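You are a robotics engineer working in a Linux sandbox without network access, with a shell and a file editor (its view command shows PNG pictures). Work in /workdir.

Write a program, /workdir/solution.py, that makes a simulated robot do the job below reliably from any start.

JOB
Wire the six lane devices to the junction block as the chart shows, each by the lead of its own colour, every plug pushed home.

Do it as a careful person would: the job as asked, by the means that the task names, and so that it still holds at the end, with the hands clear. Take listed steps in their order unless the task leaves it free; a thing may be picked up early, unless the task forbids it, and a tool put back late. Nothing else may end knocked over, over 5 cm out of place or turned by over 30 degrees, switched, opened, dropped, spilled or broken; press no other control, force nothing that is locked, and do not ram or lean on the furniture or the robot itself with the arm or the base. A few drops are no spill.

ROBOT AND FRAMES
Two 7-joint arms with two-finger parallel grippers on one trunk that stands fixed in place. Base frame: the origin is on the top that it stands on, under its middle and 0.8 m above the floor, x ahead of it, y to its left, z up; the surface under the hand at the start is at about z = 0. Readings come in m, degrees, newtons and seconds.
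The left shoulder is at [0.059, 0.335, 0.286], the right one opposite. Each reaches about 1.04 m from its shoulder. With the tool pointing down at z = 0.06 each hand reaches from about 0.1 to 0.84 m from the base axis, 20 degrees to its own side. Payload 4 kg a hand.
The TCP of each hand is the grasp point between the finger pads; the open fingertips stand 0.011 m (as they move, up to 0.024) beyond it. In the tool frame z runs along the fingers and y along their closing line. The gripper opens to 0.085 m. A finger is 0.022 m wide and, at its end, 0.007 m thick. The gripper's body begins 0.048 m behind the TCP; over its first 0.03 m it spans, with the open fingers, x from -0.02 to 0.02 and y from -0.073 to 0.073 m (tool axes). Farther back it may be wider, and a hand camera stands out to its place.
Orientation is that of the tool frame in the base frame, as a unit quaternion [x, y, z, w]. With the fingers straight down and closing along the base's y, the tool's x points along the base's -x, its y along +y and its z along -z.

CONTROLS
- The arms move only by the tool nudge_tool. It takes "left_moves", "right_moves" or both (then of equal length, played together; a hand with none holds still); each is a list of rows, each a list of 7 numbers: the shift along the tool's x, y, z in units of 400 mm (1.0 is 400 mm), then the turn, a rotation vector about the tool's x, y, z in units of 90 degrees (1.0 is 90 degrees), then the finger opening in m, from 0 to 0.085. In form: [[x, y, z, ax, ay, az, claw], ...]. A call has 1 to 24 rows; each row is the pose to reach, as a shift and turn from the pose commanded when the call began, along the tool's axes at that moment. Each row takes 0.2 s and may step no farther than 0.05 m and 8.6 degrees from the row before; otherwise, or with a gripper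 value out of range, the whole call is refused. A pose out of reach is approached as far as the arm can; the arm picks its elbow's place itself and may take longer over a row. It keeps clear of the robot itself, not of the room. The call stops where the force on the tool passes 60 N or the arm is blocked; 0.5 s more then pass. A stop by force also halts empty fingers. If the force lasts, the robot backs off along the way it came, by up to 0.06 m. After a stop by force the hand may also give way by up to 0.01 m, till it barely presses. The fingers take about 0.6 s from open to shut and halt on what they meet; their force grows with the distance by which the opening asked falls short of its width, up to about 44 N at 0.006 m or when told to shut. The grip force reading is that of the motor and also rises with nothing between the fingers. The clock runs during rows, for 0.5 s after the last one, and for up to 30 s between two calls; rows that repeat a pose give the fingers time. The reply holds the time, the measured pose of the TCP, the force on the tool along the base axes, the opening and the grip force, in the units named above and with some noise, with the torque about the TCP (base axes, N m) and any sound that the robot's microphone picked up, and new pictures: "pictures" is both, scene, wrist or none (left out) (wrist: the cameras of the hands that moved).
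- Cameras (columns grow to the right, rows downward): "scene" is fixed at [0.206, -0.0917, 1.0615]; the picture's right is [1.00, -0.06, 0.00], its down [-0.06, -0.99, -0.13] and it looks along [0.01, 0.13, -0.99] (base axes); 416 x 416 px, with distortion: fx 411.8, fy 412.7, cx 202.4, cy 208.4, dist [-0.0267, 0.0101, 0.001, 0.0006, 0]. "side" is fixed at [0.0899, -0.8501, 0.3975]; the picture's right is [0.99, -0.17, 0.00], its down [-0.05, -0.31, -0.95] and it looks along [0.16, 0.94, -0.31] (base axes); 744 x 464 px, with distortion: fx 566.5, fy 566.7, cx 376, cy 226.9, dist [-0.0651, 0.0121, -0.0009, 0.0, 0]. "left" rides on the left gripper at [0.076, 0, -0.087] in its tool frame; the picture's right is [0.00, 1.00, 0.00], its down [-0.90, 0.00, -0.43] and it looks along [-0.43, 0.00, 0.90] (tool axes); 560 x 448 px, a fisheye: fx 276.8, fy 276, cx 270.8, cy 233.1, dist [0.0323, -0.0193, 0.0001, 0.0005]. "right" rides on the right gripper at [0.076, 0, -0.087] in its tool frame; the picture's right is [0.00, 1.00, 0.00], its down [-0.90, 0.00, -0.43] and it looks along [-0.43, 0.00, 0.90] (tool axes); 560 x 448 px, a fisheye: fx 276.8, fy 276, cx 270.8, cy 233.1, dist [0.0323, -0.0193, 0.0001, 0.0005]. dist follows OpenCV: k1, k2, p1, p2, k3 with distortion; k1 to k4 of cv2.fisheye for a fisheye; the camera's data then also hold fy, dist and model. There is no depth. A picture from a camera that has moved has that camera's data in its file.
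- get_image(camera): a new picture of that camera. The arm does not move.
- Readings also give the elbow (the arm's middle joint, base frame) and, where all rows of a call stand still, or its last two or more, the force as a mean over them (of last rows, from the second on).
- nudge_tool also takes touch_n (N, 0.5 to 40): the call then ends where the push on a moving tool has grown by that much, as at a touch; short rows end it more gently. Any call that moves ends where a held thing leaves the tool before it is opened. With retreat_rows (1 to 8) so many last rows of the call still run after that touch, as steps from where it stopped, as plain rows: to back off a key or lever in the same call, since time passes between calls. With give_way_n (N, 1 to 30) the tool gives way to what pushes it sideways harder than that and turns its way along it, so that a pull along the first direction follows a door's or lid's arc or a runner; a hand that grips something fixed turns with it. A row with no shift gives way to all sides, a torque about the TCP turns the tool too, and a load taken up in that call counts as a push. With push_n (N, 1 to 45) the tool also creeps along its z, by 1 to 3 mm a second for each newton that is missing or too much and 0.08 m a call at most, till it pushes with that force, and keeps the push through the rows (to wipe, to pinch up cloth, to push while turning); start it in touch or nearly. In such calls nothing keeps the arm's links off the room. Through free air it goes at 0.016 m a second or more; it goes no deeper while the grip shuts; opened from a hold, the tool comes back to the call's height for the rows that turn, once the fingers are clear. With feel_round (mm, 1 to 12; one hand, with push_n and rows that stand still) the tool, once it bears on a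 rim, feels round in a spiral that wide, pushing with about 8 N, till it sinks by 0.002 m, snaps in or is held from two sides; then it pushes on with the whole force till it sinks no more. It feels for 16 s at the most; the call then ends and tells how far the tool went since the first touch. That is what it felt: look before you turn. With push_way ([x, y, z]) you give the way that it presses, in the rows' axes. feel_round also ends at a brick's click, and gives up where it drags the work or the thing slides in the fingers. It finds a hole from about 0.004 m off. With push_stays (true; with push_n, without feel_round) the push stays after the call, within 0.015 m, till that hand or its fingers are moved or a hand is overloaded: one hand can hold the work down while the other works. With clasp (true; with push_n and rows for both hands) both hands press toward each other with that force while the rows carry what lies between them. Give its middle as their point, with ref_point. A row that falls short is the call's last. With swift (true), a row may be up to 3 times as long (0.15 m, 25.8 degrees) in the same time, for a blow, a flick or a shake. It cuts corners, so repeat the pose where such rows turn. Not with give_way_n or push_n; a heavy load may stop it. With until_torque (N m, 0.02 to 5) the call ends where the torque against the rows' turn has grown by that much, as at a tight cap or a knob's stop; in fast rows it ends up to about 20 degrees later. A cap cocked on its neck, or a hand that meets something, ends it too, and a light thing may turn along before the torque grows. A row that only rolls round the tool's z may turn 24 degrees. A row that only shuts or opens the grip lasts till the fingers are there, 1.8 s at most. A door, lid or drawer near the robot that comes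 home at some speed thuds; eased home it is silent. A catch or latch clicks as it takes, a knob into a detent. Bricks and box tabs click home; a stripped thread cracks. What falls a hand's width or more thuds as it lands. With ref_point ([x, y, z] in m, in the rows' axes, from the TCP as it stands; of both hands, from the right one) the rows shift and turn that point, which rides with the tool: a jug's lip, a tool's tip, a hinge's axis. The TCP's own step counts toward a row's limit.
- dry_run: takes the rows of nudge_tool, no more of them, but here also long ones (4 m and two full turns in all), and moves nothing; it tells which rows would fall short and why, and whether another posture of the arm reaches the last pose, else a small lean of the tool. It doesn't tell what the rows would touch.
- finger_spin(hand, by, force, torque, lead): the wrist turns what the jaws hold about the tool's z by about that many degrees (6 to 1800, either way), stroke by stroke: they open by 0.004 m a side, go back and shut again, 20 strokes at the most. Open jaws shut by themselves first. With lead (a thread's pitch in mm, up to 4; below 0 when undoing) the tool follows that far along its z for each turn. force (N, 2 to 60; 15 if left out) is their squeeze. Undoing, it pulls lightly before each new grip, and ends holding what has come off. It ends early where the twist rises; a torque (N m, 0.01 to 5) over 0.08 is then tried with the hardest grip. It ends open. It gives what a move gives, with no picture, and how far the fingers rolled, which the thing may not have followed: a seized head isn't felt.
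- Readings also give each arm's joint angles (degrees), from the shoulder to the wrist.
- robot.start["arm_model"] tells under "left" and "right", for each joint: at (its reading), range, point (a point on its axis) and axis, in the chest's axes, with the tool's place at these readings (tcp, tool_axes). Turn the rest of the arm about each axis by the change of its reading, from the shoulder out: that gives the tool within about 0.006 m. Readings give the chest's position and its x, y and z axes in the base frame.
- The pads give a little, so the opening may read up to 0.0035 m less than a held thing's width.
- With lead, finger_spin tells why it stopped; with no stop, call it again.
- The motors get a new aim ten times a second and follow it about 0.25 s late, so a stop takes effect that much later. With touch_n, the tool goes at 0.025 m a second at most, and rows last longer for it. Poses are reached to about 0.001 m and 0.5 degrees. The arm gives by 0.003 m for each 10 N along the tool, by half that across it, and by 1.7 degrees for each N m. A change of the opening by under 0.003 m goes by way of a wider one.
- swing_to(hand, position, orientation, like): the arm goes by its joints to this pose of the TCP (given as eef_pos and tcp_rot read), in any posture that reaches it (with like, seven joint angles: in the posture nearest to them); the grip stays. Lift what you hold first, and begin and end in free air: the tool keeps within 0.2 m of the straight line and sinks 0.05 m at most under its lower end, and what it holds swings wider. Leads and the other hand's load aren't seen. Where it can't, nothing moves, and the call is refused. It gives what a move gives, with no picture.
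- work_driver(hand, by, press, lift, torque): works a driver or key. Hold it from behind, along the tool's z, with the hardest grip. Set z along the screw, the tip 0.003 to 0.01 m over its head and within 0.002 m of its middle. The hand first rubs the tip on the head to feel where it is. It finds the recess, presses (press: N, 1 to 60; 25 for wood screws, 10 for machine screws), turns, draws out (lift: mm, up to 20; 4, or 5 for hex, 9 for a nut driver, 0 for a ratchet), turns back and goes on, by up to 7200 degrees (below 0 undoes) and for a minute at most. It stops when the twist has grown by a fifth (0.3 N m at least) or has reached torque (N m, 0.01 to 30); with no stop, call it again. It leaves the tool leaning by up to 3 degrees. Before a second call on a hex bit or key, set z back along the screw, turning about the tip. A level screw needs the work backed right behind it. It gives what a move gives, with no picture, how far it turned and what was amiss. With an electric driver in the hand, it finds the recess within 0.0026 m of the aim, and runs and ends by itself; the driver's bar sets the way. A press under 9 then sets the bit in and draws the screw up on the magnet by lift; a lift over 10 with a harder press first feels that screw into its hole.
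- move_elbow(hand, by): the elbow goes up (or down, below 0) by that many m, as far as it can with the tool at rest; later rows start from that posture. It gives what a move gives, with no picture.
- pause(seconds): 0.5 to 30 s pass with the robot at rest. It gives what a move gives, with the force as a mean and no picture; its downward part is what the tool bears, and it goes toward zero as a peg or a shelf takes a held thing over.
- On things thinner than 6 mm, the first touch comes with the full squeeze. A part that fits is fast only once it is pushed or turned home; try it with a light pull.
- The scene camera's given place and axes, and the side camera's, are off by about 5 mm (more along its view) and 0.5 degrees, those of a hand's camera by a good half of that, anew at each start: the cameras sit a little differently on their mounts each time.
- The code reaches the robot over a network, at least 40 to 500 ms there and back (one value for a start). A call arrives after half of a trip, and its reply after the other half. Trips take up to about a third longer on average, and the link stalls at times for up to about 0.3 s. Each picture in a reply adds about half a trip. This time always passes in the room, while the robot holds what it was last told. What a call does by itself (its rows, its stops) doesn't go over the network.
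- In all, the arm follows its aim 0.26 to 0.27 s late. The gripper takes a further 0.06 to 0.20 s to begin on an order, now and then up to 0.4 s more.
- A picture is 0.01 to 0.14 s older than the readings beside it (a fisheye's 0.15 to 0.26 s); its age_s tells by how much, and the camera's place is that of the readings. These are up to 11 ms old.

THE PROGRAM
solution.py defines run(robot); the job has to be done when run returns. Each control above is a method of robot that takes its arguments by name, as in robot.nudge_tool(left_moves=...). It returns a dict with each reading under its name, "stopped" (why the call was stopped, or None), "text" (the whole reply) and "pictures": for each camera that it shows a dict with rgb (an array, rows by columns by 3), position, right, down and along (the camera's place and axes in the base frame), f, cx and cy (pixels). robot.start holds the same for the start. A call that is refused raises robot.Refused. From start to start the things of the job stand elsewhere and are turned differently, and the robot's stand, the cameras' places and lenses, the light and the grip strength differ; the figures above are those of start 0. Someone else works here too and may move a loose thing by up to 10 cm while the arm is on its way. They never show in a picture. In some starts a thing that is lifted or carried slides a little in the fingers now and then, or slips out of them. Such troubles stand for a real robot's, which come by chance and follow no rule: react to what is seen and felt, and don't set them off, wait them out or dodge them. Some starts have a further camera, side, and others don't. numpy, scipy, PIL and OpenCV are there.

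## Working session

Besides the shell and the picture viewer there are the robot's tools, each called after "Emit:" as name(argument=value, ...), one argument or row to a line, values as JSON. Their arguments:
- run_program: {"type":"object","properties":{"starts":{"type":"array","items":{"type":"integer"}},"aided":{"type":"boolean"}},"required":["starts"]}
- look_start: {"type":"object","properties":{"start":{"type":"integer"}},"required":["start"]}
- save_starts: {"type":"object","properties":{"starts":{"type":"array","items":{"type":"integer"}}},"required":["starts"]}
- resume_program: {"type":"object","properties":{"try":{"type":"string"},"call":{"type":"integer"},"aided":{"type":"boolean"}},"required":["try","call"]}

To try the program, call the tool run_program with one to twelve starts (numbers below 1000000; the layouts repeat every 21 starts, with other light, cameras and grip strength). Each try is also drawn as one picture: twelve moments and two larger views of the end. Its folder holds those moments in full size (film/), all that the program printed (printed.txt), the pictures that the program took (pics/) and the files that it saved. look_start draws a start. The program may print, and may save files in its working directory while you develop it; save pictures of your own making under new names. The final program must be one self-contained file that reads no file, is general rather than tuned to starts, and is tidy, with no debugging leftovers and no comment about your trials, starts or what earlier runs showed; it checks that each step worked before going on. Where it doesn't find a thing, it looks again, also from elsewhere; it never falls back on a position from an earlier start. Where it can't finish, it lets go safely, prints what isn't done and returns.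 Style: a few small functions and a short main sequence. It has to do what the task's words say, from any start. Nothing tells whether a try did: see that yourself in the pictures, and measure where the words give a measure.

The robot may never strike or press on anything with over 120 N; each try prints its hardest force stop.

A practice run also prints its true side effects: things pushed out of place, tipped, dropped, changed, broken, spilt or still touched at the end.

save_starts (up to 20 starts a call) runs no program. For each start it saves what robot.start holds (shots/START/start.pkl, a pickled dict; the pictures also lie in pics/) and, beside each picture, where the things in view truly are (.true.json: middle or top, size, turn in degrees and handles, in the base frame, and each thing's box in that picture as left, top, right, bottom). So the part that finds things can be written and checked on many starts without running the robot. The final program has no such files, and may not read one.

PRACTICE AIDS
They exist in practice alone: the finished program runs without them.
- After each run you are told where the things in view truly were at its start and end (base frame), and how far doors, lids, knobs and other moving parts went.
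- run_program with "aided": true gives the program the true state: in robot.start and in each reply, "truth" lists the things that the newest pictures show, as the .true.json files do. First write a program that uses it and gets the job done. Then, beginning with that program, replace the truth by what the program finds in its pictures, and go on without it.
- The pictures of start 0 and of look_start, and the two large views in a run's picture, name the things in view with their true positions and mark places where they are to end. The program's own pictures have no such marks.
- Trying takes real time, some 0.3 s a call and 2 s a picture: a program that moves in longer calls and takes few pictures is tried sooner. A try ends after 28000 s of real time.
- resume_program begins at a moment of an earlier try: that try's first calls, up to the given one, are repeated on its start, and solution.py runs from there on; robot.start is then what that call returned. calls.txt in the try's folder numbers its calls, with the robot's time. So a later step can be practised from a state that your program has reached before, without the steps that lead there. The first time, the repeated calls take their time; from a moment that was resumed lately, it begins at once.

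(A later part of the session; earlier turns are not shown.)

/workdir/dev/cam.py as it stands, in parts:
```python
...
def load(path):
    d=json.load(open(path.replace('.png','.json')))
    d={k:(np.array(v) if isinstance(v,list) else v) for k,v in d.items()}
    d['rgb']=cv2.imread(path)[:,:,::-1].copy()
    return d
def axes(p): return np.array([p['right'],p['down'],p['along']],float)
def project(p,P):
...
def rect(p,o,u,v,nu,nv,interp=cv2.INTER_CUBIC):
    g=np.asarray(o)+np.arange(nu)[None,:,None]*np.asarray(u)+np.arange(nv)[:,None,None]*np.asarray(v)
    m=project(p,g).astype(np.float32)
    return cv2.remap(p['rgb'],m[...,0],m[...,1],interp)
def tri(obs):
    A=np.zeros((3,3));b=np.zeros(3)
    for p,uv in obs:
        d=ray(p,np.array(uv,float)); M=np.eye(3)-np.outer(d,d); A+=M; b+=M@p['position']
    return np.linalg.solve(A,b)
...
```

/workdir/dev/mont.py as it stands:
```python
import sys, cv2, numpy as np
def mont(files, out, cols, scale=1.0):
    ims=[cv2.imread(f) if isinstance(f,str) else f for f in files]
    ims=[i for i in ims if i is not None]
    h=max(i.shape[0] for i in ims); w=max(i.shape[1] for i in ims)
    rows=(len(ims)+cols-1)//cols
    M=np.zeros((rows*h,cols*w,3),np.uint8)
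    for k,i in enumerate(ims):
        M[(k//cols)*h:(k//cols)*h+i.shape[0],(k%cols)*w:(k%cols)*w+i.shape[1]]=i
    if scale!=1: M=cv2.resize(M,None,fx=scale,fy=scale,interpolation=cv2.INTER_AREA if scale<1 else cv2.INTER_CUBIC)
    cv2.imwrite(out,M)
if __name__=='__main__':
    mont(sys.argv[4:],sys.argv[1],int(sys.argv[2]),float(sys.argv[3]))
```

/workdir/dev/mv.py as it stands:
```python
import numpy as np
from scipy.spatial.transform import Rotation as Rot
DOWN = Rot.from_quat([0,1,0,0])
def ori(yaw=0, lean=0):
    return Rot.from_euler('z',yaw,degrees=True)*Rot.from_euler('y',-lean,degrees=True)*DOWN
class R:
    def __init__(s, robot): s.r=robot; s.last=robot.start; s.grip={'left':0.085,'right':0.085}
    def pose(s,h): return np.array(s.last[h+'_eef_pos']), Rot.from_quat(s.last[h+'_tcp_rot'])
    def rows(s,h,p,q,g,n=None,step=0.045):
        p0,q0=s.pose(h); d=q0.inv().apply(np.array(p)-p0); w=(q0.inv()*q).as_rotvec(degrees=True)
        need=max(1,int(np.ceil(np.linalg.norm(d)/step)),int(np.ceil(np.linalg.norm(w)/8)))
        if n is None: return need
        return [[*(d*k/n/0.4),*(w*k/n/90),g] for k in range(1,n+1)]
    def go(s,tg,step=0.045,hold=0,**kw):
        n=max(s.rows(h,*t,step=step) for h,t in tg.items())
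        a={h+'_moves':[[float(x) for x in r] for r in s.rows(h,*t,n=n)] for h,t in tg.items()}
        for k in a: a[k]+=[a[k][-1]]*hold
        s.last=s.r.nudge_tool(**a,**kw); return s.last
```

View /tmp/m1.png

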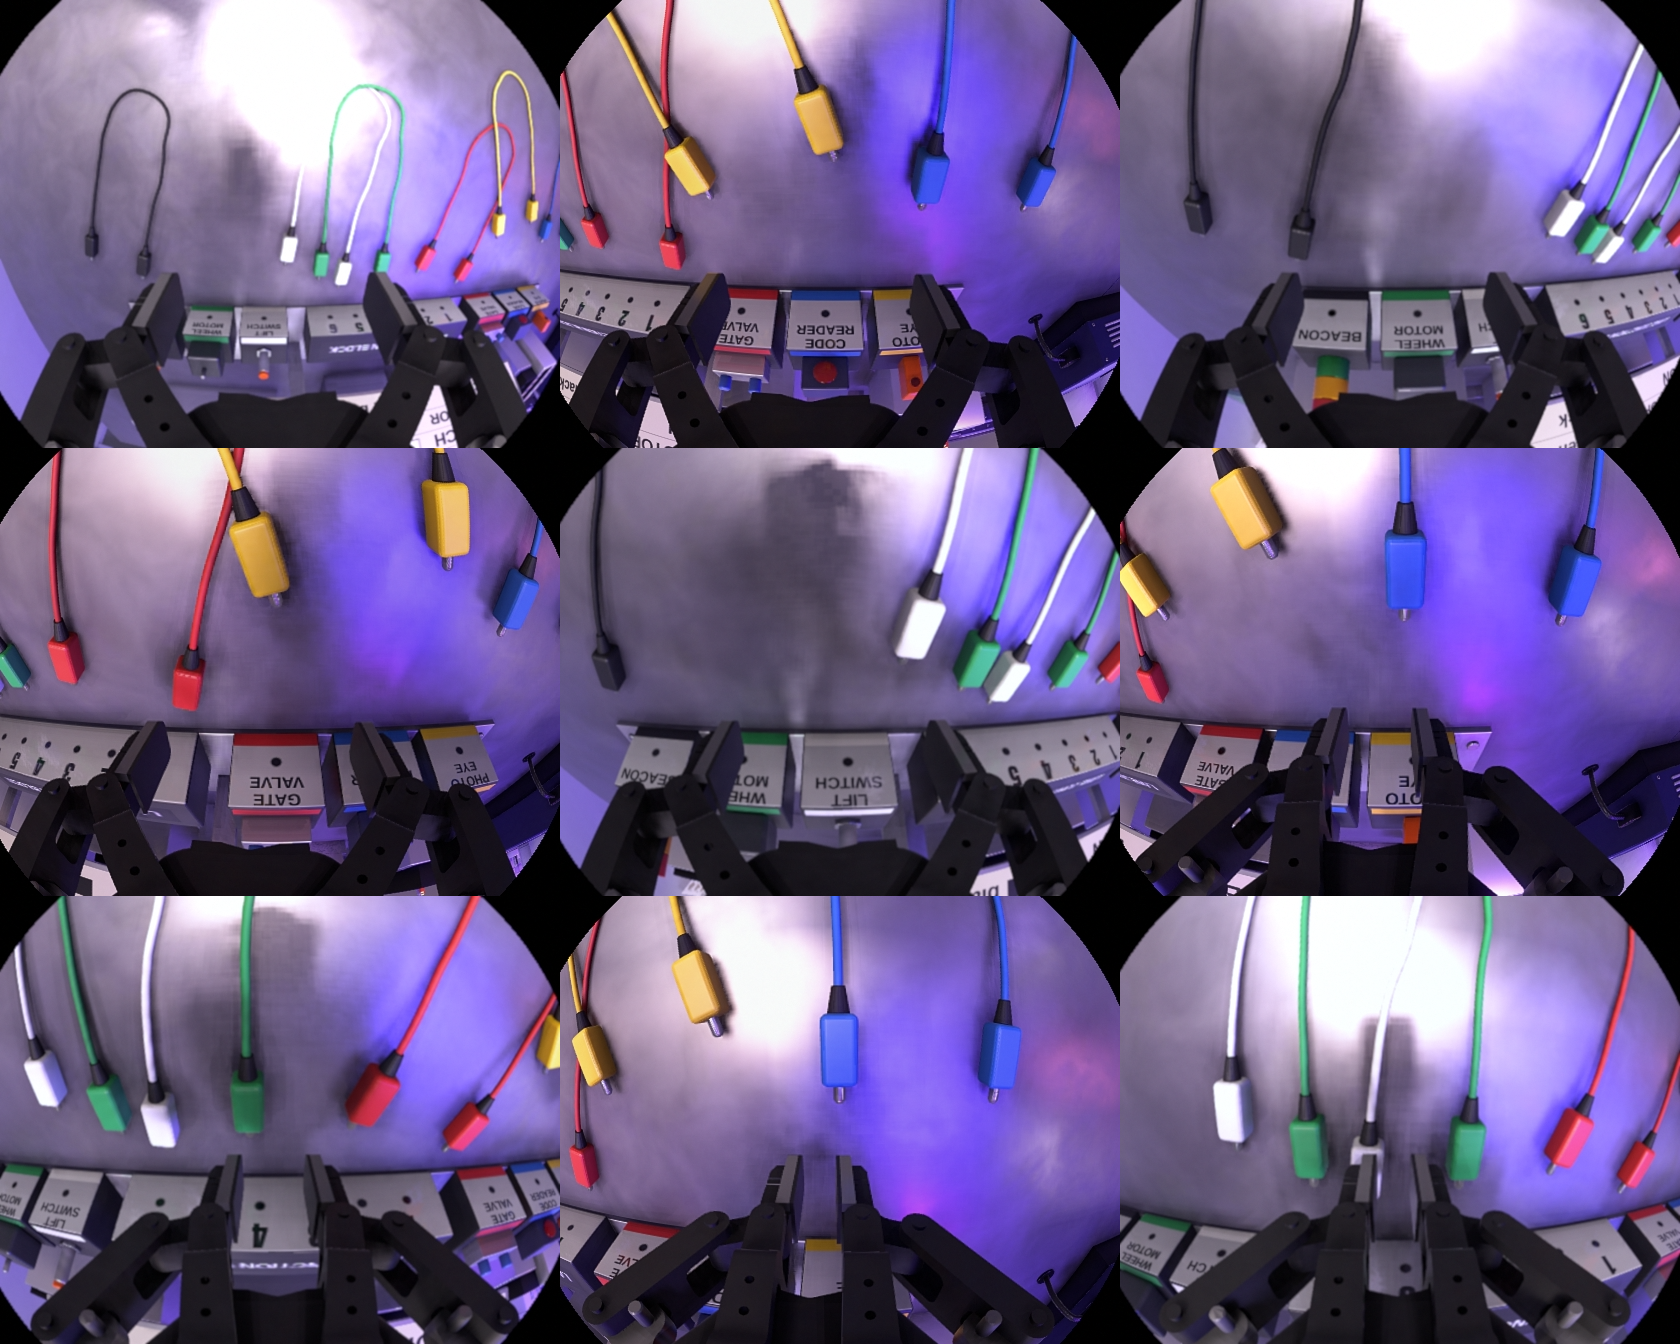

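```bash
cd /workdir; python3 - <<'E'
import sys; sys.path.insert(0,'/workdir/dev')
from cam import *
from mont import mont
D='runs/003_start4/pics/'
L=lambda n: load(D+n+'.png')
print('reader',tri([(L('002_left'),(825-560,313)),(L('003_left'),(373,756-448))]))
print('valve',tri([(L('002_left'),(752-560,313)),(L('003_left'),(276,765-448)),(L('005_left'),(1223-1120,758-448))]))
print('lift',tri([(L('003_right'),(845-560,764-448)),(L('005_right'),(65,1192-896))]))
ims=[]
for n in ['001_left','002_left','003_left','005_left','001_right','002_right','003_right','005_right']:
    p=L(n)
    im=rect(p,[0.495,0.32,0.085],[0,-0.0005,0],[0,0,-0.0005],1440,180)
    ims.append(im[:,:,::-1])
mont(ims,'/tmp/m1.png',1,1)
E
```

```text
reader [0.50823688 0.1937658  0.02544285]
valve [0.50444111 0.12736579 0.03163231]
lift [ 0.49972261 -0.21023597  0.02848861]
```

View /tmp/m1.png

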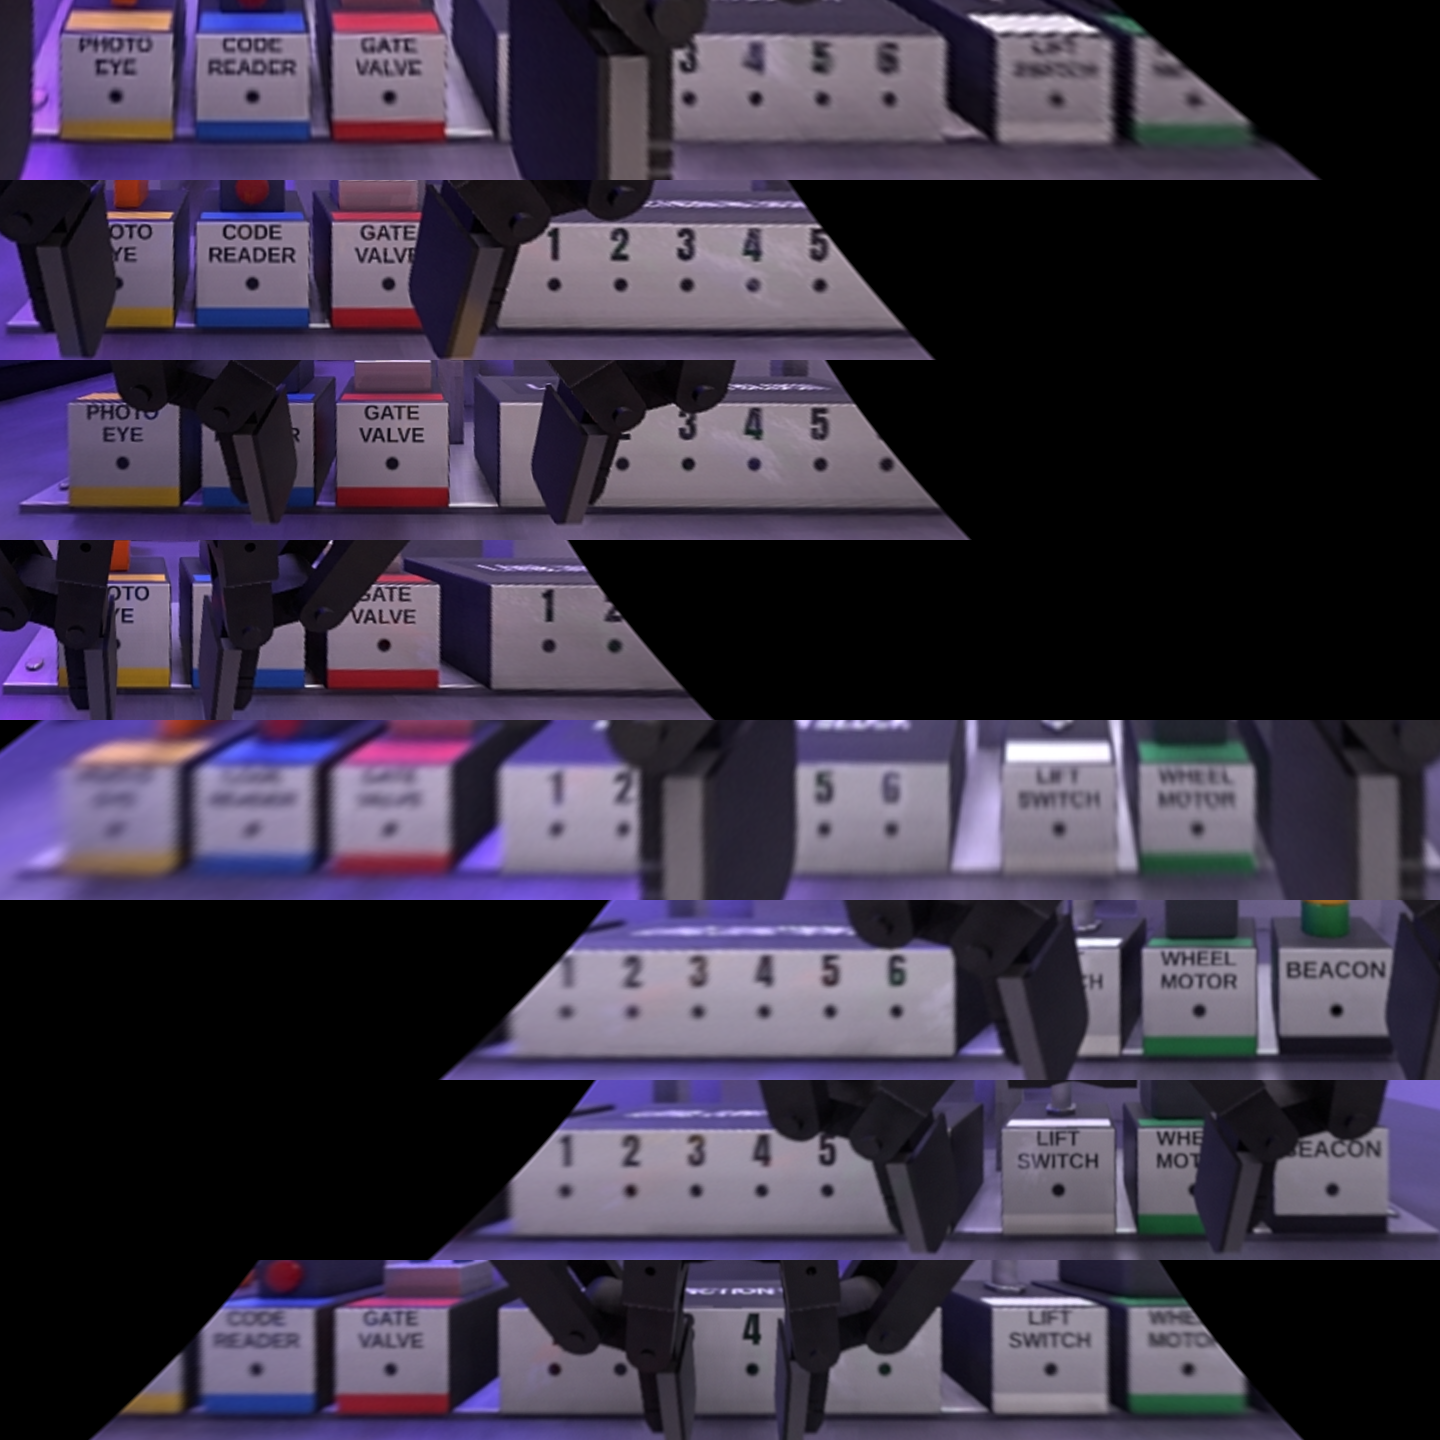

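```bash
cd /workdir; cat dev/mv.py > solution.py; cat >> solution.py <<'E'
import pickle
def run(robot):
    r=R(robot); log=[]
    r.go({'left':([0.35,0.2,0.2],ori(),0.085),'right':([0.35,-0.25,0.2],ori(),0.085)},pictures='none')
    for (x,yl,yr,z,yaw,lean) in [(0.38,0.2,-0.28,0.1,0,25),(0.42,0.22,-0.3,0.06,35,20),(0.42,0.12,-0.36,0.06,-35,20),(0.42,0.2,-0.12,0.07,35,35),(0.42,0.0,-0.33,0.07,-35,35),(0.45,0.2,-0.25,0.06,0,0),(0.45,0.02,-0.32,0.06,0,10),(0.45,0.26,-0.07,0.06,0,10),(0.40,0.16,-0.22,0.05,0,45),(0.36,0.16,-0.16,0.16,0,55)]:
        o=r.go({'left':([x,yl,z],ori(yaw,lean),0.085),'right':([x,yr,z],ori(yaw,lean),0.085)},hold=3,pictures='wrist'); log.append(o)
        print(o['stopped'],o['left_eef_pos'],o['left_tcp_rot'],o['right_eef_pos'],o['right_tcp_rot'])
    pickle.dump(log,open('log.pkl','wb'))
E
```

```text
(no output)
```

Emit:
run_program(
  starts=[4],
)

```text
start 4: the program ran to its end; ended at 34 s after 11 calls; force stops 0; side effects: none; picture: runs/004_start4/film.png
truly, at the start (base frame, m): yellow lead middle [0.246, 0.123, 0.004]; yellow plug middle [0.35, 0.198, 0.008], turned -72.0 degrees; yellow plug middle [0.374, 0.122, 0.008], turned -74.0 degrees; blue lead middle [0.259, 0.298, 0.003]; blue plug middle [0.38, 0.34, 0.008], turned -89.0 degrees; blue plug middle [0.382, 0.26, 0.008], turned -89.0 degrees; red lead middle [0.32, 0.076, 0.003]; red plug middle [0.448, 0.079, 0.008], turned -107.0 degrees; red plug middle [0.425, 0.002, 0.008], turned -107.0 degrees; white lead middle [0.305, -0.124, 0.003]; white plug middle [0.442, -0.112, 0.008], turned -96.0 degrees; white plug middle [0.407, -0.181, 0.008], turned -98.0 degrees; green lead middle [0.307, -0.098, 0.004]; green plug middle [0.43,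 -0.062, 0.008], turned -91.0 degrees; green plug middle [0.429, -0.141, 0.008], turned -92.0 degrees; black lead middle [0.304, -0.362, 0.003]
truly, at the end (base frame, m): yellow lead middle [0.246, 0.123, 0.004]; yellow plug middle [0.35, 0.198, 0.008], turned -72.0 degrees; yellow plug middle [0.374, 0.122, 0.008], turned -74.0 degrees; blue lead middle [0.259, 0.298, 0.003]; blue plug middle [0.38, 0.34, 0.008], turned -89.0 degrees; blue plug middle [0.382, 0.26, 0.008], turned -89.0 degrees; red lead middle [0.32, 0.076, 0.003]; red plug middle [0.448, 0.079, 0.008], turned -107.0 degrees; red plug middle [0.425, 0.002, 0.008], turned -107.0 degrees; white lead middle [0.305, -0.124, 0.003]; white plug middle [0.442, -0.112, 0.008], turned -96.0 degrees; white plug middle [0.407, -0.181, 0.008], turned -98.0 degrees; green lead middle [0.307, -0.098, 0.004]; green plug middle [0.43, -0.062, 0.008], turned -91.0 degrees; green plug middle [0.429, -0.141, 0.008], turned -92.0 degrees; black lead middle [0.304, -0.362, 0.003]
None [0.3813, 0.1971, 0.0992] [-0.001, 0.976, 0.002, 0.216] [0.3756, -0.2767, 0.1131] [-0.002, 0.982, 0.0, 0.189]
None [0.4188, 0.2211, 0.0609] [-0.295, 0.94, 0.05, 0.166] [0.4203, -0.2998, 0.0588] [-0.294, 0.94, 0.051, 0.164]
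None [0.4206, 0.1195, 0.06] [0.296, 0.939, -0.052, 0.166] [0.42, -0.359, 0.0606] [0.293, 0.94, -0.052, 0.165]
None [0.4204, 0.1994, 0.0698] [-0.286, 0.91, 0.093, 0.285] [0.4191, -0.1193, 0.0706] [-0.286, 0.909, 0.091, 0.288]
None [0.4211, 0.1774, 0.0694] [-0.224, 0.928, 0.069, 0.29] [0.4204, -0.1362, 0.069] [-0.239, 0.923, 0.076, 0.292]
None [0.4483, 0.2009, 0.0613] [-0.002, 1.0, 0.0, 0.003] [0.452, -0.2517, 0.0608] [-0.002, 1.0, 0.0, 0.0]
None [0.4486, 0.0195, 0.0589] [0.0, 0.996, 0.001, 0.085] [0.4478, -0.3185, 0.0613] [0.0, 0.996, -0.001, 0.086]
None [0.4518, 0.2609, 0.062] [0.0, 0.996, 0.001, 0.085] [0.4518, -0.0694, 0.0588] [0.0, 0.996, -0.001, 0.087]
None [0.4178, 0.1951, 0.0548] [0.0, 0.96, 0.001, 0.28] [0.4144, -0.1774, 0.0541] [0.004, 0.954, 0.0, 0.3]
None [0.418, 0.1947, 0.0565] [0.0, 0.96, 0.001, 0.28] [0.4137, -0.1763, 0.0576] [0.003, 0.952, -0.003, 0.305]
```

```bash
cd /workdir; ls runs/004_start4; python3 - <<'E'
import pickle
log=pickle.load(open('runs/004_start4/log.pkl','rb'))
print(log[0].keys())
for i in (0,3,4,7,8,9):
    print(i,[l for l in log[i]['text'].split('\n') if not any(k in l for k in ('force','torque:','width','chest','allow','tcp_rot','eef_pos'))])
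E
```

```text
calls.txt
film
film.png
log.pkl
pics
printed.txt
solution.py
dict_keys(['stopped', 'text', 't', 'left_eef_pos', 'left_tcp_rot', 'left_ft_force', 'left_torque', 'left_gripper_width', 'left_grasp_force', 'left_joint angles', 'left_elbow', 'right_eef_pos', 'right_tcp_rot', 'right_ft_force', 'right_torque', 'right_gripper_width', 'right_grasp_force', 'right_joint angles', 'right_elbow', 'right hand out of reach, approached as far as the arm can', "left joints allow a turn about the tool's z of", "right joints allow a turn about the tool's z of", 'chest position', 'chest axes', 'pictures'])
0 ['t: 5.3', 'left_joint angles: [33.6, 20.0, -1.5, 143.4, 105.4, 15.3, 41.6]', 'left_elbow: [0.1845, 0.2552, 0.6799]', 'right_joint angles: [-19.8, 18.6, -42.1, 145.1, 92.0, 19.2, 73.2]', 'right_elbow: [0.1795, -0.3799, 0.6862]', 'right hand out of reach, approached as far as the arm can: row 4 (row 4: joint 4 at its end (1 is at the shoulder); short by 0.014 m and 3.0 degrees)']
3 ['t: 16.7', 'left_joint angles: [35.4, 36.7, -15.6, 130.4, 81.1, 44.5, 22.0]', 'left_elbow: [0.2677, 0.1907, 0.6253]', 'right_joint angles: [-20.0, 76.2, -85.4, 143.6, 121.5, 77.4, 83.8]', 'right_elbow: [0.4401, -0.4802, 0.3951]']
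4 ['t: 18.4', 'left_joint angles: [36.5, 36.4, -16.2, 131.9, 87.4, 43.1, 21.5]', 'left_elbow: [0.2631, 0.1888, 0.6251]', 'right_joint angles: [-19.1, 77.2, -86.1, 145.1, 120.9, 83.0, 77.8]', 'right_elbow: [0.4425, -0.4762, 0.3827]', 'right hand out of reach, approached as far as the arm can: row 1 (row 1: joint 4 at its end (1 is at the shoulder); short by 0.006 m and 2.0 degrees)']
7 ['t: 28.1', 'left_joint angles: [-23.9, 41.9, -51.1, 123.1, 67.6, 37.4, 104.7]', 'left_elbow: [0.3113, 0.4484, 0.599]', 'right_joint angles: [-4.6, 73.3, -84.4, 107.7, 85.4, 81.9, 77.5]', 'right_elbow: [0.46, -0.3717, 0.4146]']
8 ['t: 31.7', 'left_joint angles: [-1.4, 49.9, -53.1, 144.9, 118.1, 63.0, 32.0]', 'left_elbow: [0.378, 0.3474, 0.5615]', 'left hand out of reach, approached as far as the arm can: row 4 (row 4: joint 4 at its end (1 is at the shoulder); short by 0.018 m and 6.0 degrees)', 'right_joint angles: [-5.5, 81.9, -85.7, 144.9, 111.9, 107.3, 42.3]', 'right_elbow: [0.4725, -0.3805, 0.3515]', 'right hand out of reach, approached as far as the arm can: row 4 (row 4: joint 4 at its end (1 is at the shoulder); short by 0.014 m and 3.0 degrees)']
9 ['t: 33.4', 'left_joint angles: [-4.4, 53.5, -59.2, 144.7, 115.8, 68.2, 35.1]', 'left_elbow: [0.3941, 0.363, 0.5379]', 'left hand out of reach, approached as far as the arm can: row 1 (row 1: joint 4 at its end (1 is at the shoulder); short by 0.039 m and 7.0 degrees)', 'right_joint angles: [-4.5, 81.3, -85.7, 145.0, 111.2, 108.0, 41.4]', 'right_elbow: [0.4707, -0.3732, 0.3565]', 'right hand out of reach, approached as far as the arm can: row 1 (row 1: joint 4 at its end (1 is at the shoulder); short by 0.037 m and 6.0 degrees)']
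```

```bash
cd /workdir; cat > dev/ba.py <<'E'
import sys; sys.path.insert(0,'/workdir/dev')
from cam import *
from scipy.optimize import least_squares
from scipy.spatial.transform import Rotation as Rot
log=pickle.load(open('/workdir/runs/004_start4/log.pkl','rb'))
Y=np.array([.31,.24,.17,.085,.051,.017,-.017,-.051,-.085,-.17,-.24,-.31])-0.041
S=np.stack([np.full(12,.503),Y,np.full(12,.029)],1)
def dot(p,c,half=0.009):
    s=0.00025;n=int(half/s)
    o=c+[0,n*s,n*s]
    g=rect(p,o,[0,-s,0],[0,0,-s],2*n+1,2*n+1).astype(np.float32).mean(2)
    yy,xx=np.mgrid[-20:21,-20:21]; t=cv2.GaussianBlur((np.hypot(xx,yy)>12).astype(np.float32),(0,0),2)
    m=cv2.matchTemplate(g,t,cv2.TM_CCOEFF_NORMED); _,sc,_,(a,b)=cv2.minMaxLoc(m)
    if a==0 or b==0 or a==m.shape[1]-1 or b==m.shape[0]-1: return None,0
    da=0.5*(m[b,a-1]-m[b,a+1])/(m[b,a-1]-2*m[b,a]+m[b,a+1]); db=0.5*(m[b-1,a]-m[b+1,a])/(m[b-1,a]-2*m[b,a]+m[b+1,a])
    return project(p,o+np.array([0,-(a+20+da)*s,-(b+20+db)*s])),sc
obs=[]
for k,o in enumerate(log):
    for hi,h in enumerate(['left','right']):
        p=o['pictures'][h]
        for j in range(12):
            d=S[j]-p['position']
            if d[0]/np.linalg.norm(d)<0.45: continue
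            uv,sc=dot(p,S[j])
            if sc>0.85: obs.append((k,hi,j,uv,sc))
print(len(obs))
def fix(p,c):
    q=dict(p); A=axes(p); q['position']=p['position']+c[:3]@A; B=Rot.from_rotvec(c[3:6]).as_matrix().T@A
    q['right'],q['down'],q['along']=B
    if len(c)>6: q['f']=p['f']*(1+c[6]);q['fy']=p['fy']*(1+c[6]);q['cx']=p['cx']+c[7];q['cy']=p['cy']+c[8]
    return q
for nc in (0,6,9):
    def res(x):
        P=S+x[:36].reshape(12,3); r=[]
        for k,hi,j,uv,sc in obs:
            p=log[k]['pictures'][['left','right'][hi]]
            if nc: p=fix(p,x[36+hi*nc:36+hi*nc+nc])
            r.append(project(p,P[j])-uv)
        return np.concatenate(r)
    s=least_squares(res,np.zeros(36+2*nc),loss='soft_l1',f_scale=0.3,x_scale='jac')
    r=s.fun.reshape(-1,2); print(nc,'rms',np.sqrt((r**2).mean(0)),'med',np.median(abs(r),0))
    np.set_printoptions(precision=4,suppress=True,linewidth=160)
    P=S+s.x[:36].reshape(12,3); print(P.T); print(P[:,1]-P[:,1].mean(),P[:,1].mean()); print(s.x[36:].reshape(2,-1))
for o in log[:10]:
    for h in ['left','right']:
        p=o['pictures'][h]; q=Rot.from_quat(o[h+'_tcp_rot'])
        print(h,q.inv().apply(p['position']-o[h+'_eef_pos']),q.inv().apply(p['along']),q.inv().apply(p['right']))
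E
python3 dev/ba.py
```

```text
30
0 rms [0.27343932 0.55808229] med [0.16064941 0.20247217]
[[  0.5023   0.5011   0.503    0.4918  -1.7338   5.3717   0.5232   5.165    0.4997   0.4999   0.4988   0.4988]
 [  0.2673   0.1952   0.1253   0.0458 -14.5826  31.2604  -0.0421   9.16    -0.1237  -0.209   -0.2789  -0.3488]
 [  0.0279   0.0285   0.0302   0.0342  10.7667  -2.2414   0.0208  11.1071   0.0277   0.0276   0.0282   0.0281]]
[ -1.8551  -1.9272  -1.9971  -2.0766 -16.705   29.138   -2.1645   7.0375  -2.2461  -2.3314  -2.4013  -2.4712] 2.122412765419613
[]
6 rms [0.0818 0.1261] med [0.0361 0.0505]
[[   0.4983    0.4989    0.4993    0.5115   44.4856   25.2188    0.522   -48.3797    0.4999    0.4997    0.4999    0.4995]
 [   0.2701    0.2001    0.1298    0.0405  -47.0252 -113.1554   -0.0417   -6.1217   -0.1235   -0.2088   -0.2788   -0.3486]
 [   0.0319    0.0313    0.0307    0.0262  -32.2052   -1.3623    0.0245  -19.1066    0.0308    0.0309    0.031     0.0311]]
[ 14.1587  14.0887  14.0184  13.9291 -33.1366 -99.2668  13.8469   7.7669  13.7651  13.6798  13.6098  13.54  ] -13.888605638526018
[[ 0.0034  0.0008 -0.0012  0.0073  0.0106 -0.0039]
 [-0.0014  0.0021 -0.0018 -0.0028  0.0073 -0.0012]]
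9 rms [0.0645 0.1232] med [0.024  0.0388]
[[  0.4986   0.4986   0.4976   0.5071  12.4794 -11.6455   0.5222 -19.0914   0.5      0.4997   0.4999   0.4996]
 [  0.2706   0.1994   0.1275   0.0411 -12.1939   8.3612  -0.0417 -12.2915  -0.1235  -0.2089  -0.2788  -0.3487]
 [  0.0275   0.0282   0.0294   0.025    9.3465   7.0769   0.0244   2.1358   0.0307   0.0308   0.0309   0.031 ]]
[  1.6446   1.5733   1.5014   1.415  -10.82     9.7352   1.3322 -10.9176   1.2504   1.1651   1.0951   1.0253] -1.3739287470620234
[[ 0.0002 -0.0026 -0.0041 -0.0126  0.0154 -0.0035  0.0178  0.1574  3.2963]
 [-0.0016  0.002  -0.0021 -0.0026  0.005  -0.001   0.0016 -0.7553 -0.1697]]
left [ 0.0751  0.0002 -0.0876] [-0.4296  0.      0.9031] [-0.0014  1.     -0.0005]
right [ 0.0768  0.0008 -0.0865] [-0.4306 -0.0015  0.9026] [-0.0023  1.      0.0006]
left [ 0.0754 -0.0003 -0.0879] [-0.4314  0.0003  0.9021] [-0.0011  1.     -0.0007]
right [ 0.0759  0.0008 -0.0866] [-0.4306  0.0012  0.9025] [-0.0011  1.     -0.002 ]
left [ 0.075   0.0004 -0.0879] [-0.4286 -0.0007  0.9036] [-0.      1.      0.0008]
right [ 0.0769  0.0005 -0.0869] [-0.4297  0.0017  0.9031] [-0.0002  1.0001 -0.002 ]
left [ 0.075  -0.0001 -0.0879] [-0.4302 -0.0015  0.9028] [-0.0029  1.      0.0002]
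right [ 0.0764  0.0006 -0.0865] [-0.4304 -0.0007  0.9026] [-0.0014  0.9999  0.0002]
left [ 0.0751 -0.0003 -0.0875] [-0.4305  0.0012  0.9025] [-0.0012  1.     -0.0019]
right [ 0.0761  0.0007 -0.0866] [-0.4301  0.0006  0.9028] [-0.0014  1.     -0.0013]
left [ 0.0754  0.     -0.0882] [-0.4287  0.001   0.9035] [-0.0005  1.     -0.0013]
right [ 0.0766  0.0008 -0.0867] [-0.4293 -0.0001  0.9032] [-0.0016  1.     -0.0006]
left [ 0.0755 -0.0001 -0.0877] [-0.4305  0.0007  0.9026] [-0.0001  1.     -0.0009]
right [ 0.0765  0.0006 -0.0863] [-0.431   0.0012  0.9023] [-0.0011  1.     -0.0018]
left [ 0.0756 -0.     -0.0881] [-0.4308  0.0006  0.9026] [-0.0003  1.     -0.0008]
right [ 0.0765  0.0008 -0.0868] [-0.4294  0.0011  0.9031] [-0.0013  1.     -0.0018]
left [ 0.0751  0.0003 -0.0872] [-0.4297 -0.0005  0.903 ] [-0.0027  1.     -0.0006]
right [ 0.077   0.0006 -0.0868] [-0.4294  0.0013  0.9031] [-0.0005  1.     -0.0018]
left [ 0.0753 -0.0001 -0.0875] [-0.4297 -0.0004  0.903 ] [-0.0025  1.     -0.0008]
right [ 0.0765  0.0005 -0.0867] [-0.4294  0.001   0.9032] [ 0.      1.     -0.0011]
```

```bash
cd /workdir; python3 - <<'E'
import sys; sys.path.insert(0,'/workdir/dev')
from cam import *
from mont import mont
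log=pickle.load(open('/workdir/runs/004_start4/log.pkl','rb'))
ims=[]
for o in log[:9]:
  for h in ['left','right']:
    ims.append(rect(o['pictures'][h],[0.5,0.32,0.075],[0,-0.001,0],[0,0,-0.001],720,80)[:,:,::-1])
mont(ims,'/tmp/m1.png',2,1)
E
```

```text
(no output)
```

View /tmp/m1.png

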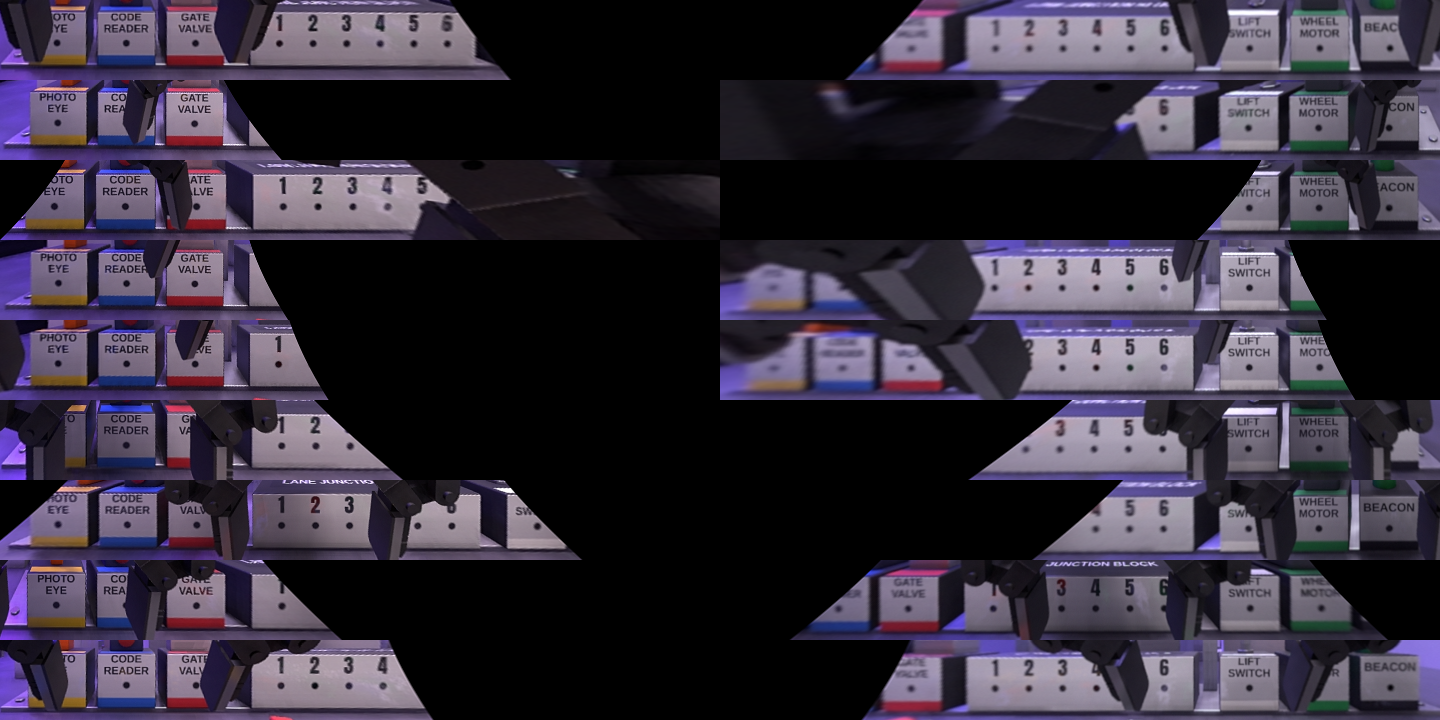

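```bash
cd /workdir; sed -i 's/half=0.009/half=0.011/; s/np.full(12,.503)/np.full(12,.5)/; s/np.full(12,.029)/np.full(12,.031)/; s/-0.041$/-0.039/' dev/ba.py; sed -i '/^for o in log\[:10\]/,$d' dev/ba.py; python3 dev/ba.py
```

```text
76
0 rms [0.85269268 1.48507575] med [0.2044813  0.24866848]
[[  0.5063  -5.24     0.4988   0.497    0.4968   0.4987   0.4986   0.4985   0.4984   0.4991   0.4987   0.4986]
 [  0.2695 -29.9665   0.1257   0.0419   0.0083  -0.0231  -0.0567  -0.0903  -0.1242  -0.2089  -0.2788  -0.3487]
 [  0.0256 -35.9715   0.0315   0.0287   0.0286   0.0279   0.0279   0.0281   0.0281   0.0278   0.0282   0.0281]]
[  2.8238 -27.4122   2.68     2.5962   2.5626   2.5313   2.4976   2.464    2.4301   2.3455   2.2755   2.2056] -2.55431959516623
[]
6 rms [0.1694 0.1658] med [0.0879 0.0965]
[[   0.4933 -239.5693    0.4994    0.4998    0.4998    0.4999    0.5       0.4999    0.4997    0.4998    0.4998    0.4994]
 [   0.2629 -163.7789    0.1308    0.0462    0.0122   -0.0218   -0.0557   -0.0898   -0.1239   -0.209    -0.279    -0.3489]
 [   0.0342 -141.6142    0.03      0.03      0.0299    0.0299    0.0299    0.0299    0.0301    0.03      0.0301    0.0301]]
[  13.9675 -150.0743   13.8354   13.7508   13.7168   13.6828   13.6488   13.6147   13.5807   13.4956   13.4256   13.3556] -13.704563648069422
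[[ 0.0076  0.0024  0.0017  0.0159 -0.0098  0.0006]
 [-0.0014  0.0018 -0.0013 -0.001   0.006   0.0001]]
9 rms [0.1651 0.1461] med [0.0878 0.0806]
[[   0.8509 -187.5876    0.4999    0.5001    0.5       0.5       0.5       0.4999    0.4997    0.4997    0.4996    0.4993]
 [   0.4532  464.8872    0.1314    0.0466    0.0125   -0.0216   -0.0556   -0.0897   -0.1238   -0.2089   -0.2789   -0.3488]
 [  -0.1469  191.1055    0.0299    0.0297    0.0297    0.0298    0.0298    0.0298    0.03      0.0299    0.0301    0.0301]]
[-38.2471 426.1869 -38.5689 -38.6537 -38.6878 -38.7219 -38.7559 -38.79   -38.8241 -38.9092 -38.9792 -39.0491] 38.7003133825103
[[  0.0065   0.0054   0.0053   0.0564  -0.2015   0.0176  -0.0103 -54.289   -7.656 ]
 [ -0.0011   0.0016  -0.0011   0.0004   0.0138  -0.0005  -0.0006   2.3846  -0.43  ]]
```

```bash
cd /workdir; sed -i 's/half=0.011/half=0.016/' dev/ba.py; python3 dev/ba.py
```

```text
117
0 rms [1.523617   1.54253145] med [0.32291694 0.57642838]
[[ 0.5019  0.5005  0.4986  0.4976  0.4972  0.4964  0.4971  0.4976  0.498   0.4991  0.4987  0.4986]
 [ 0.2641  0.1941  0.1252  0.0415  0.0077 -0.0254 -0.058  -0.0911 -0.1244 -0.2089 -0.2788 -0.3487]
 [ 0.0311  0.0304  0.0307  0.0306  0.0306  0.0299  0.0289  0.0287  0.0284  0.0279  0.0282  0.0281]]
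[ 0.306   0.236   0.1671  0.0834  0.0495  0.0165 -0.0161 -0.0492 -0.0825 -0.167  -0.2369 -0.3068] -0.04189209029624075
[]
6 rms [0.2929 0.4026] med [0.139  0.1462]
[[ 0.5009  0.5005  0.5001  0.5     0.5001  0.5     0.5001  0.5001  0.5     0.4998  0.4999  0.4993]
 [ 0.2709  0.2006  0.1306  0.0456  0.0117 -0.0224 -0.0564 -0.0904 -0.1244 -0.2096 -0.2795 -0.3495]
 [ 0.03    0.0302  0.0305  0.0303  0.0302  0.0302  0.0303  0.0303  0.0304  0.0303  0.0304  0.0305]]
[ 0.3103  0.24    0.17    0.085   0.0511  0.017  -0.017  -0.051  -0.085  -0.1702 -0.2401 -0.3101] -0.03939242620844532
[[ 0.0069  0.0023 -0.001   0.0133 -0.002  -0.0018]
 [-0.0019  0.0021 -0.0015 -0.0007  0.0055  0.0009]]
9 rms [0.2868 0.3945] med [0.1412 0.1582]
[[ 0.5006  0.5004  0.5002  0.5     0.5001  0.5     0.5001  0.5001  0.5     0.4998  0.4999  0.4993]
 [ 0.2708  0.2006  0.1305  0.0456  0.0116 -0.0224 -0.0564 -0.0905 -0.1244 -0.2096 -0.2795 -0.3495]
 [ 0.0302  0.0303  0.0305  0.0304  0.0303  0.0302  0.0303  0.0303  0.0304  0.0304  0.0304  0.0305]]
[ 0.3102  0.24    0.17    0.085   0.0511  0.017  -0.017  -0.051  -0.085  -0.1702 -0.2401 -0.3101] -0.039450858089730985
[[ 0.0066  0.0027 -0.0004  0.0113 -0.0106 -0.0015 -0.0025 -2.6535  0.8723]
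 [-0.002   0.002  -0.0016  0.0013  0.0027  0.0008  0.0002 -0.8183 -0.6496]]
```

```bash
cd /workdir; cat >> dev/cam.py <<'E'
from scipy.spatial.transform import Rotation as Rot
def fix(p,c):
    c=np.asarray(c);q=dict(p); A=axes(p); q['position']=p['position']+c[:3]@A; B=Rot.from_rotvec(c[3:6]).as_matrix().T@A
    q['right'],q['down'],q['along']=B
    return q
E
python3 - <<'E'
import sys; sys.path.insert(0,'/workdir/dev')
from cam import *
from mont import mont
CL=[0.0069,0.0023,-0.001,0.0133,-0.002,-0.0018]; CR=[-0.0019,0.0021,-0.0015,-0.0007,0.0055,0.0009]
D='runs/003_start4/pics/'
ims=[]
for n,z in [('005_left',0.016),('005_left',0.008),('006_left',0.016),('006_left',0.008)]:
    p=fix(load(D+n+'.png'),CL)
    im=rect(p,[0.382-0.045,0.26+0.02,z],[0.0002,0,0],[0,-0.0002,0],450,200).copy()
    for k in range(0,450,25): cv2.line(im,(k,0),(k,12 if k!=225 else 40),(0,255,0),1)
    cv2.line(im,(0,100),(20,100),(0,255,0),1)
    ims.append(im[:,:,::-1])
log=pickle.load(open('/workdir/runs/004_start4/log.pkl','rb'))
for n in ['002_right','001_right']:
    p=fix(load(D+n+'.png'),CR)
    im=rect(p,[0.525,-0.16,0.14],[0,-0.0005,0],[0,0,-0.0005],450,200).copy()
    for k in range(0,200,20): cv2.line(im,(0,k),(12,k),(0,255,0),1); cv2.putText(im,f'{140-k//2}',(14,k+4),0,0.35,(255,255,0))
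    ims.append(im[:,:,::-1])
mont(ims,'/tmp/m1.png',2,1.3)
d=pickle.load(open('shots/4/start.pkl','rb'))
print('beacon top',tri([(fix(d['pictures']['right'],CR),(143,667-448)),(d['pictures']['side'],(1219-744,751-464))]))
print('toggle top',tri([(fix(d['pictures']['right'],CR),(277,663-448)),(d['pictures']['side'],(1187-744,697-464))]))
print('chart bottom right',tri([(fix(d['pictures']['right'],CR),(238,700-448)),(d['pictures']['side'],(1226-744,707-464))]))
s=d['pictures']['side']; print('chart top right',tri([(d['pictures']['scene'],(354,494-416)),(s,(1284-744,574-464))]))
E
```

```text
beacon top [ 0.52390044 -0.34637249  0.11631519]
toggle top [ 0.52201661 -0.20961361  0.1061084 ]
chart bottom right [ 0.57230117 -0.25084692  0.10538388]
chart top right [ 0.64023453 -0.23451733  0.35246784]
```

View /tmp/m1.png

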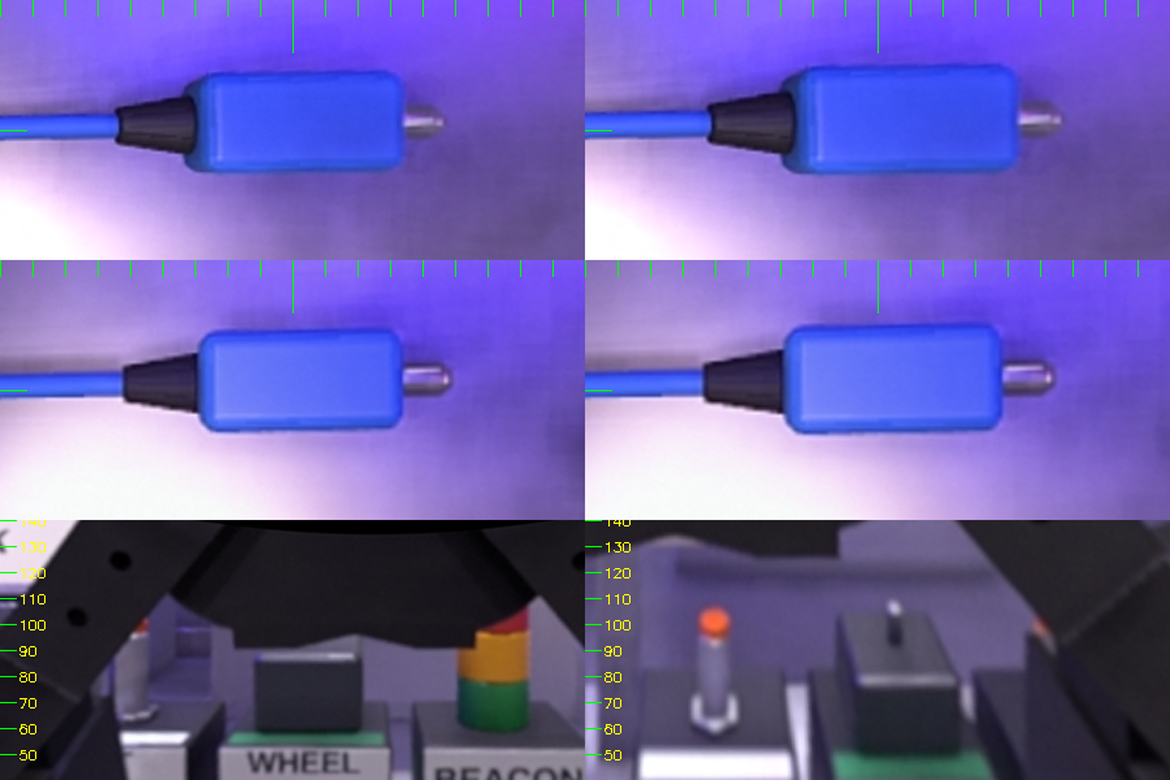

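```bash
cd /workdir; cat dev/mv.py > solution.py; cat >> solution.py <<'E'
import pickle
def show(o,h,tag):
    extra=[l for l in o['text'].split('\n') if not l.startswith(('left_','right_','chest','t:','left joints','right joints'))]
    print(tag,o['t'],o[h+'_eef_pos'],o[h+'_tcp_rot'],'F',o[h+'_ft_force'],'T',o[h+'_torque'],o[h+'_gripper_width'],o[h+'_grasp_force'],o['stopped'],extra)
def run(robot):
    r=R(robot); h='left'
    r.go({'left':([0.38,0.26,0.15],ori(),0.035),'right':([0.38,-0.3,0.2],ori(),0.085)},pictures='none')
    for (x,y,yaw),sy,off in [((0.380,0.340,1),0.2006,0),((0.382,0.26,1),-0.0564,0.002)]:
        x+=0.001
        r.go({h:([x,y,0.08],ori(yaw),0.035)},hold=1,pictures='none')
        r.go({h:([x,y,0.04],ori(yaw),0.035)},hold=1,pictures='none')
        o=r.go({h:([x,y,0.0285],ori(yaw),0.035)},hold=1,pictures='wrist'); show(o,h,'down')
        o=r.go({h:([x,y,0.0285],ori(yaw),0.0)},hold=3,pictures='wrist'); show(o,h,'shut')
        z=o[h+'_eef_pos'][2]+0.022
        o=r.go({h:([x,y,0.08],ori(yaw),0.0)},hold=1,pictures='none'); show(o,h,'lift')
        o=r.go({h:([0.46,sy+off,0.08],ori(0),0.0)},step=0.03,hold=1,pictures='none'); show(o,h,'over')
        o=r.go({h:([0.465,sy+off,z],ori(0),0.0)},hold=1,pictures='none'); show(o,h,'pre')
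        o=r.go({h:([0.470,sy+off,z],ori(0),0.0)},hold=1,pictures='both'); show(o,h,'pre')
        for k in range(20):
            o=robot.nudge_tool(left_moves=[[-0.001/0.4,0,0,0,0,0,0]]*3); r.last=o; show(o,h,f'in{k}')
            if abs(o[h+'_ft_force'][0])>25: break
        robot.get_image(camera='left')
        for k in range(1):
            o=robot.nudge_tool(left_moves=[[0.002/0.4,0,0,0,0,0,0]]*3); r.last=o; show(o,h,f'out{k}')
        o=robot.nudge_tool(left_moves=[[0,0,0,0,0,0,0.024]]*3,pictures='wrist'); r.last=o; show(o,h,'open')
        p,q=r.pose(h)
        o=r.go({h:(p+[0,0,0.05],q,0.024)},hold=1,pictures='both'); show(o,h,'up')
    robot.get_image(camera='side')
E
```

```text
(no output)
```

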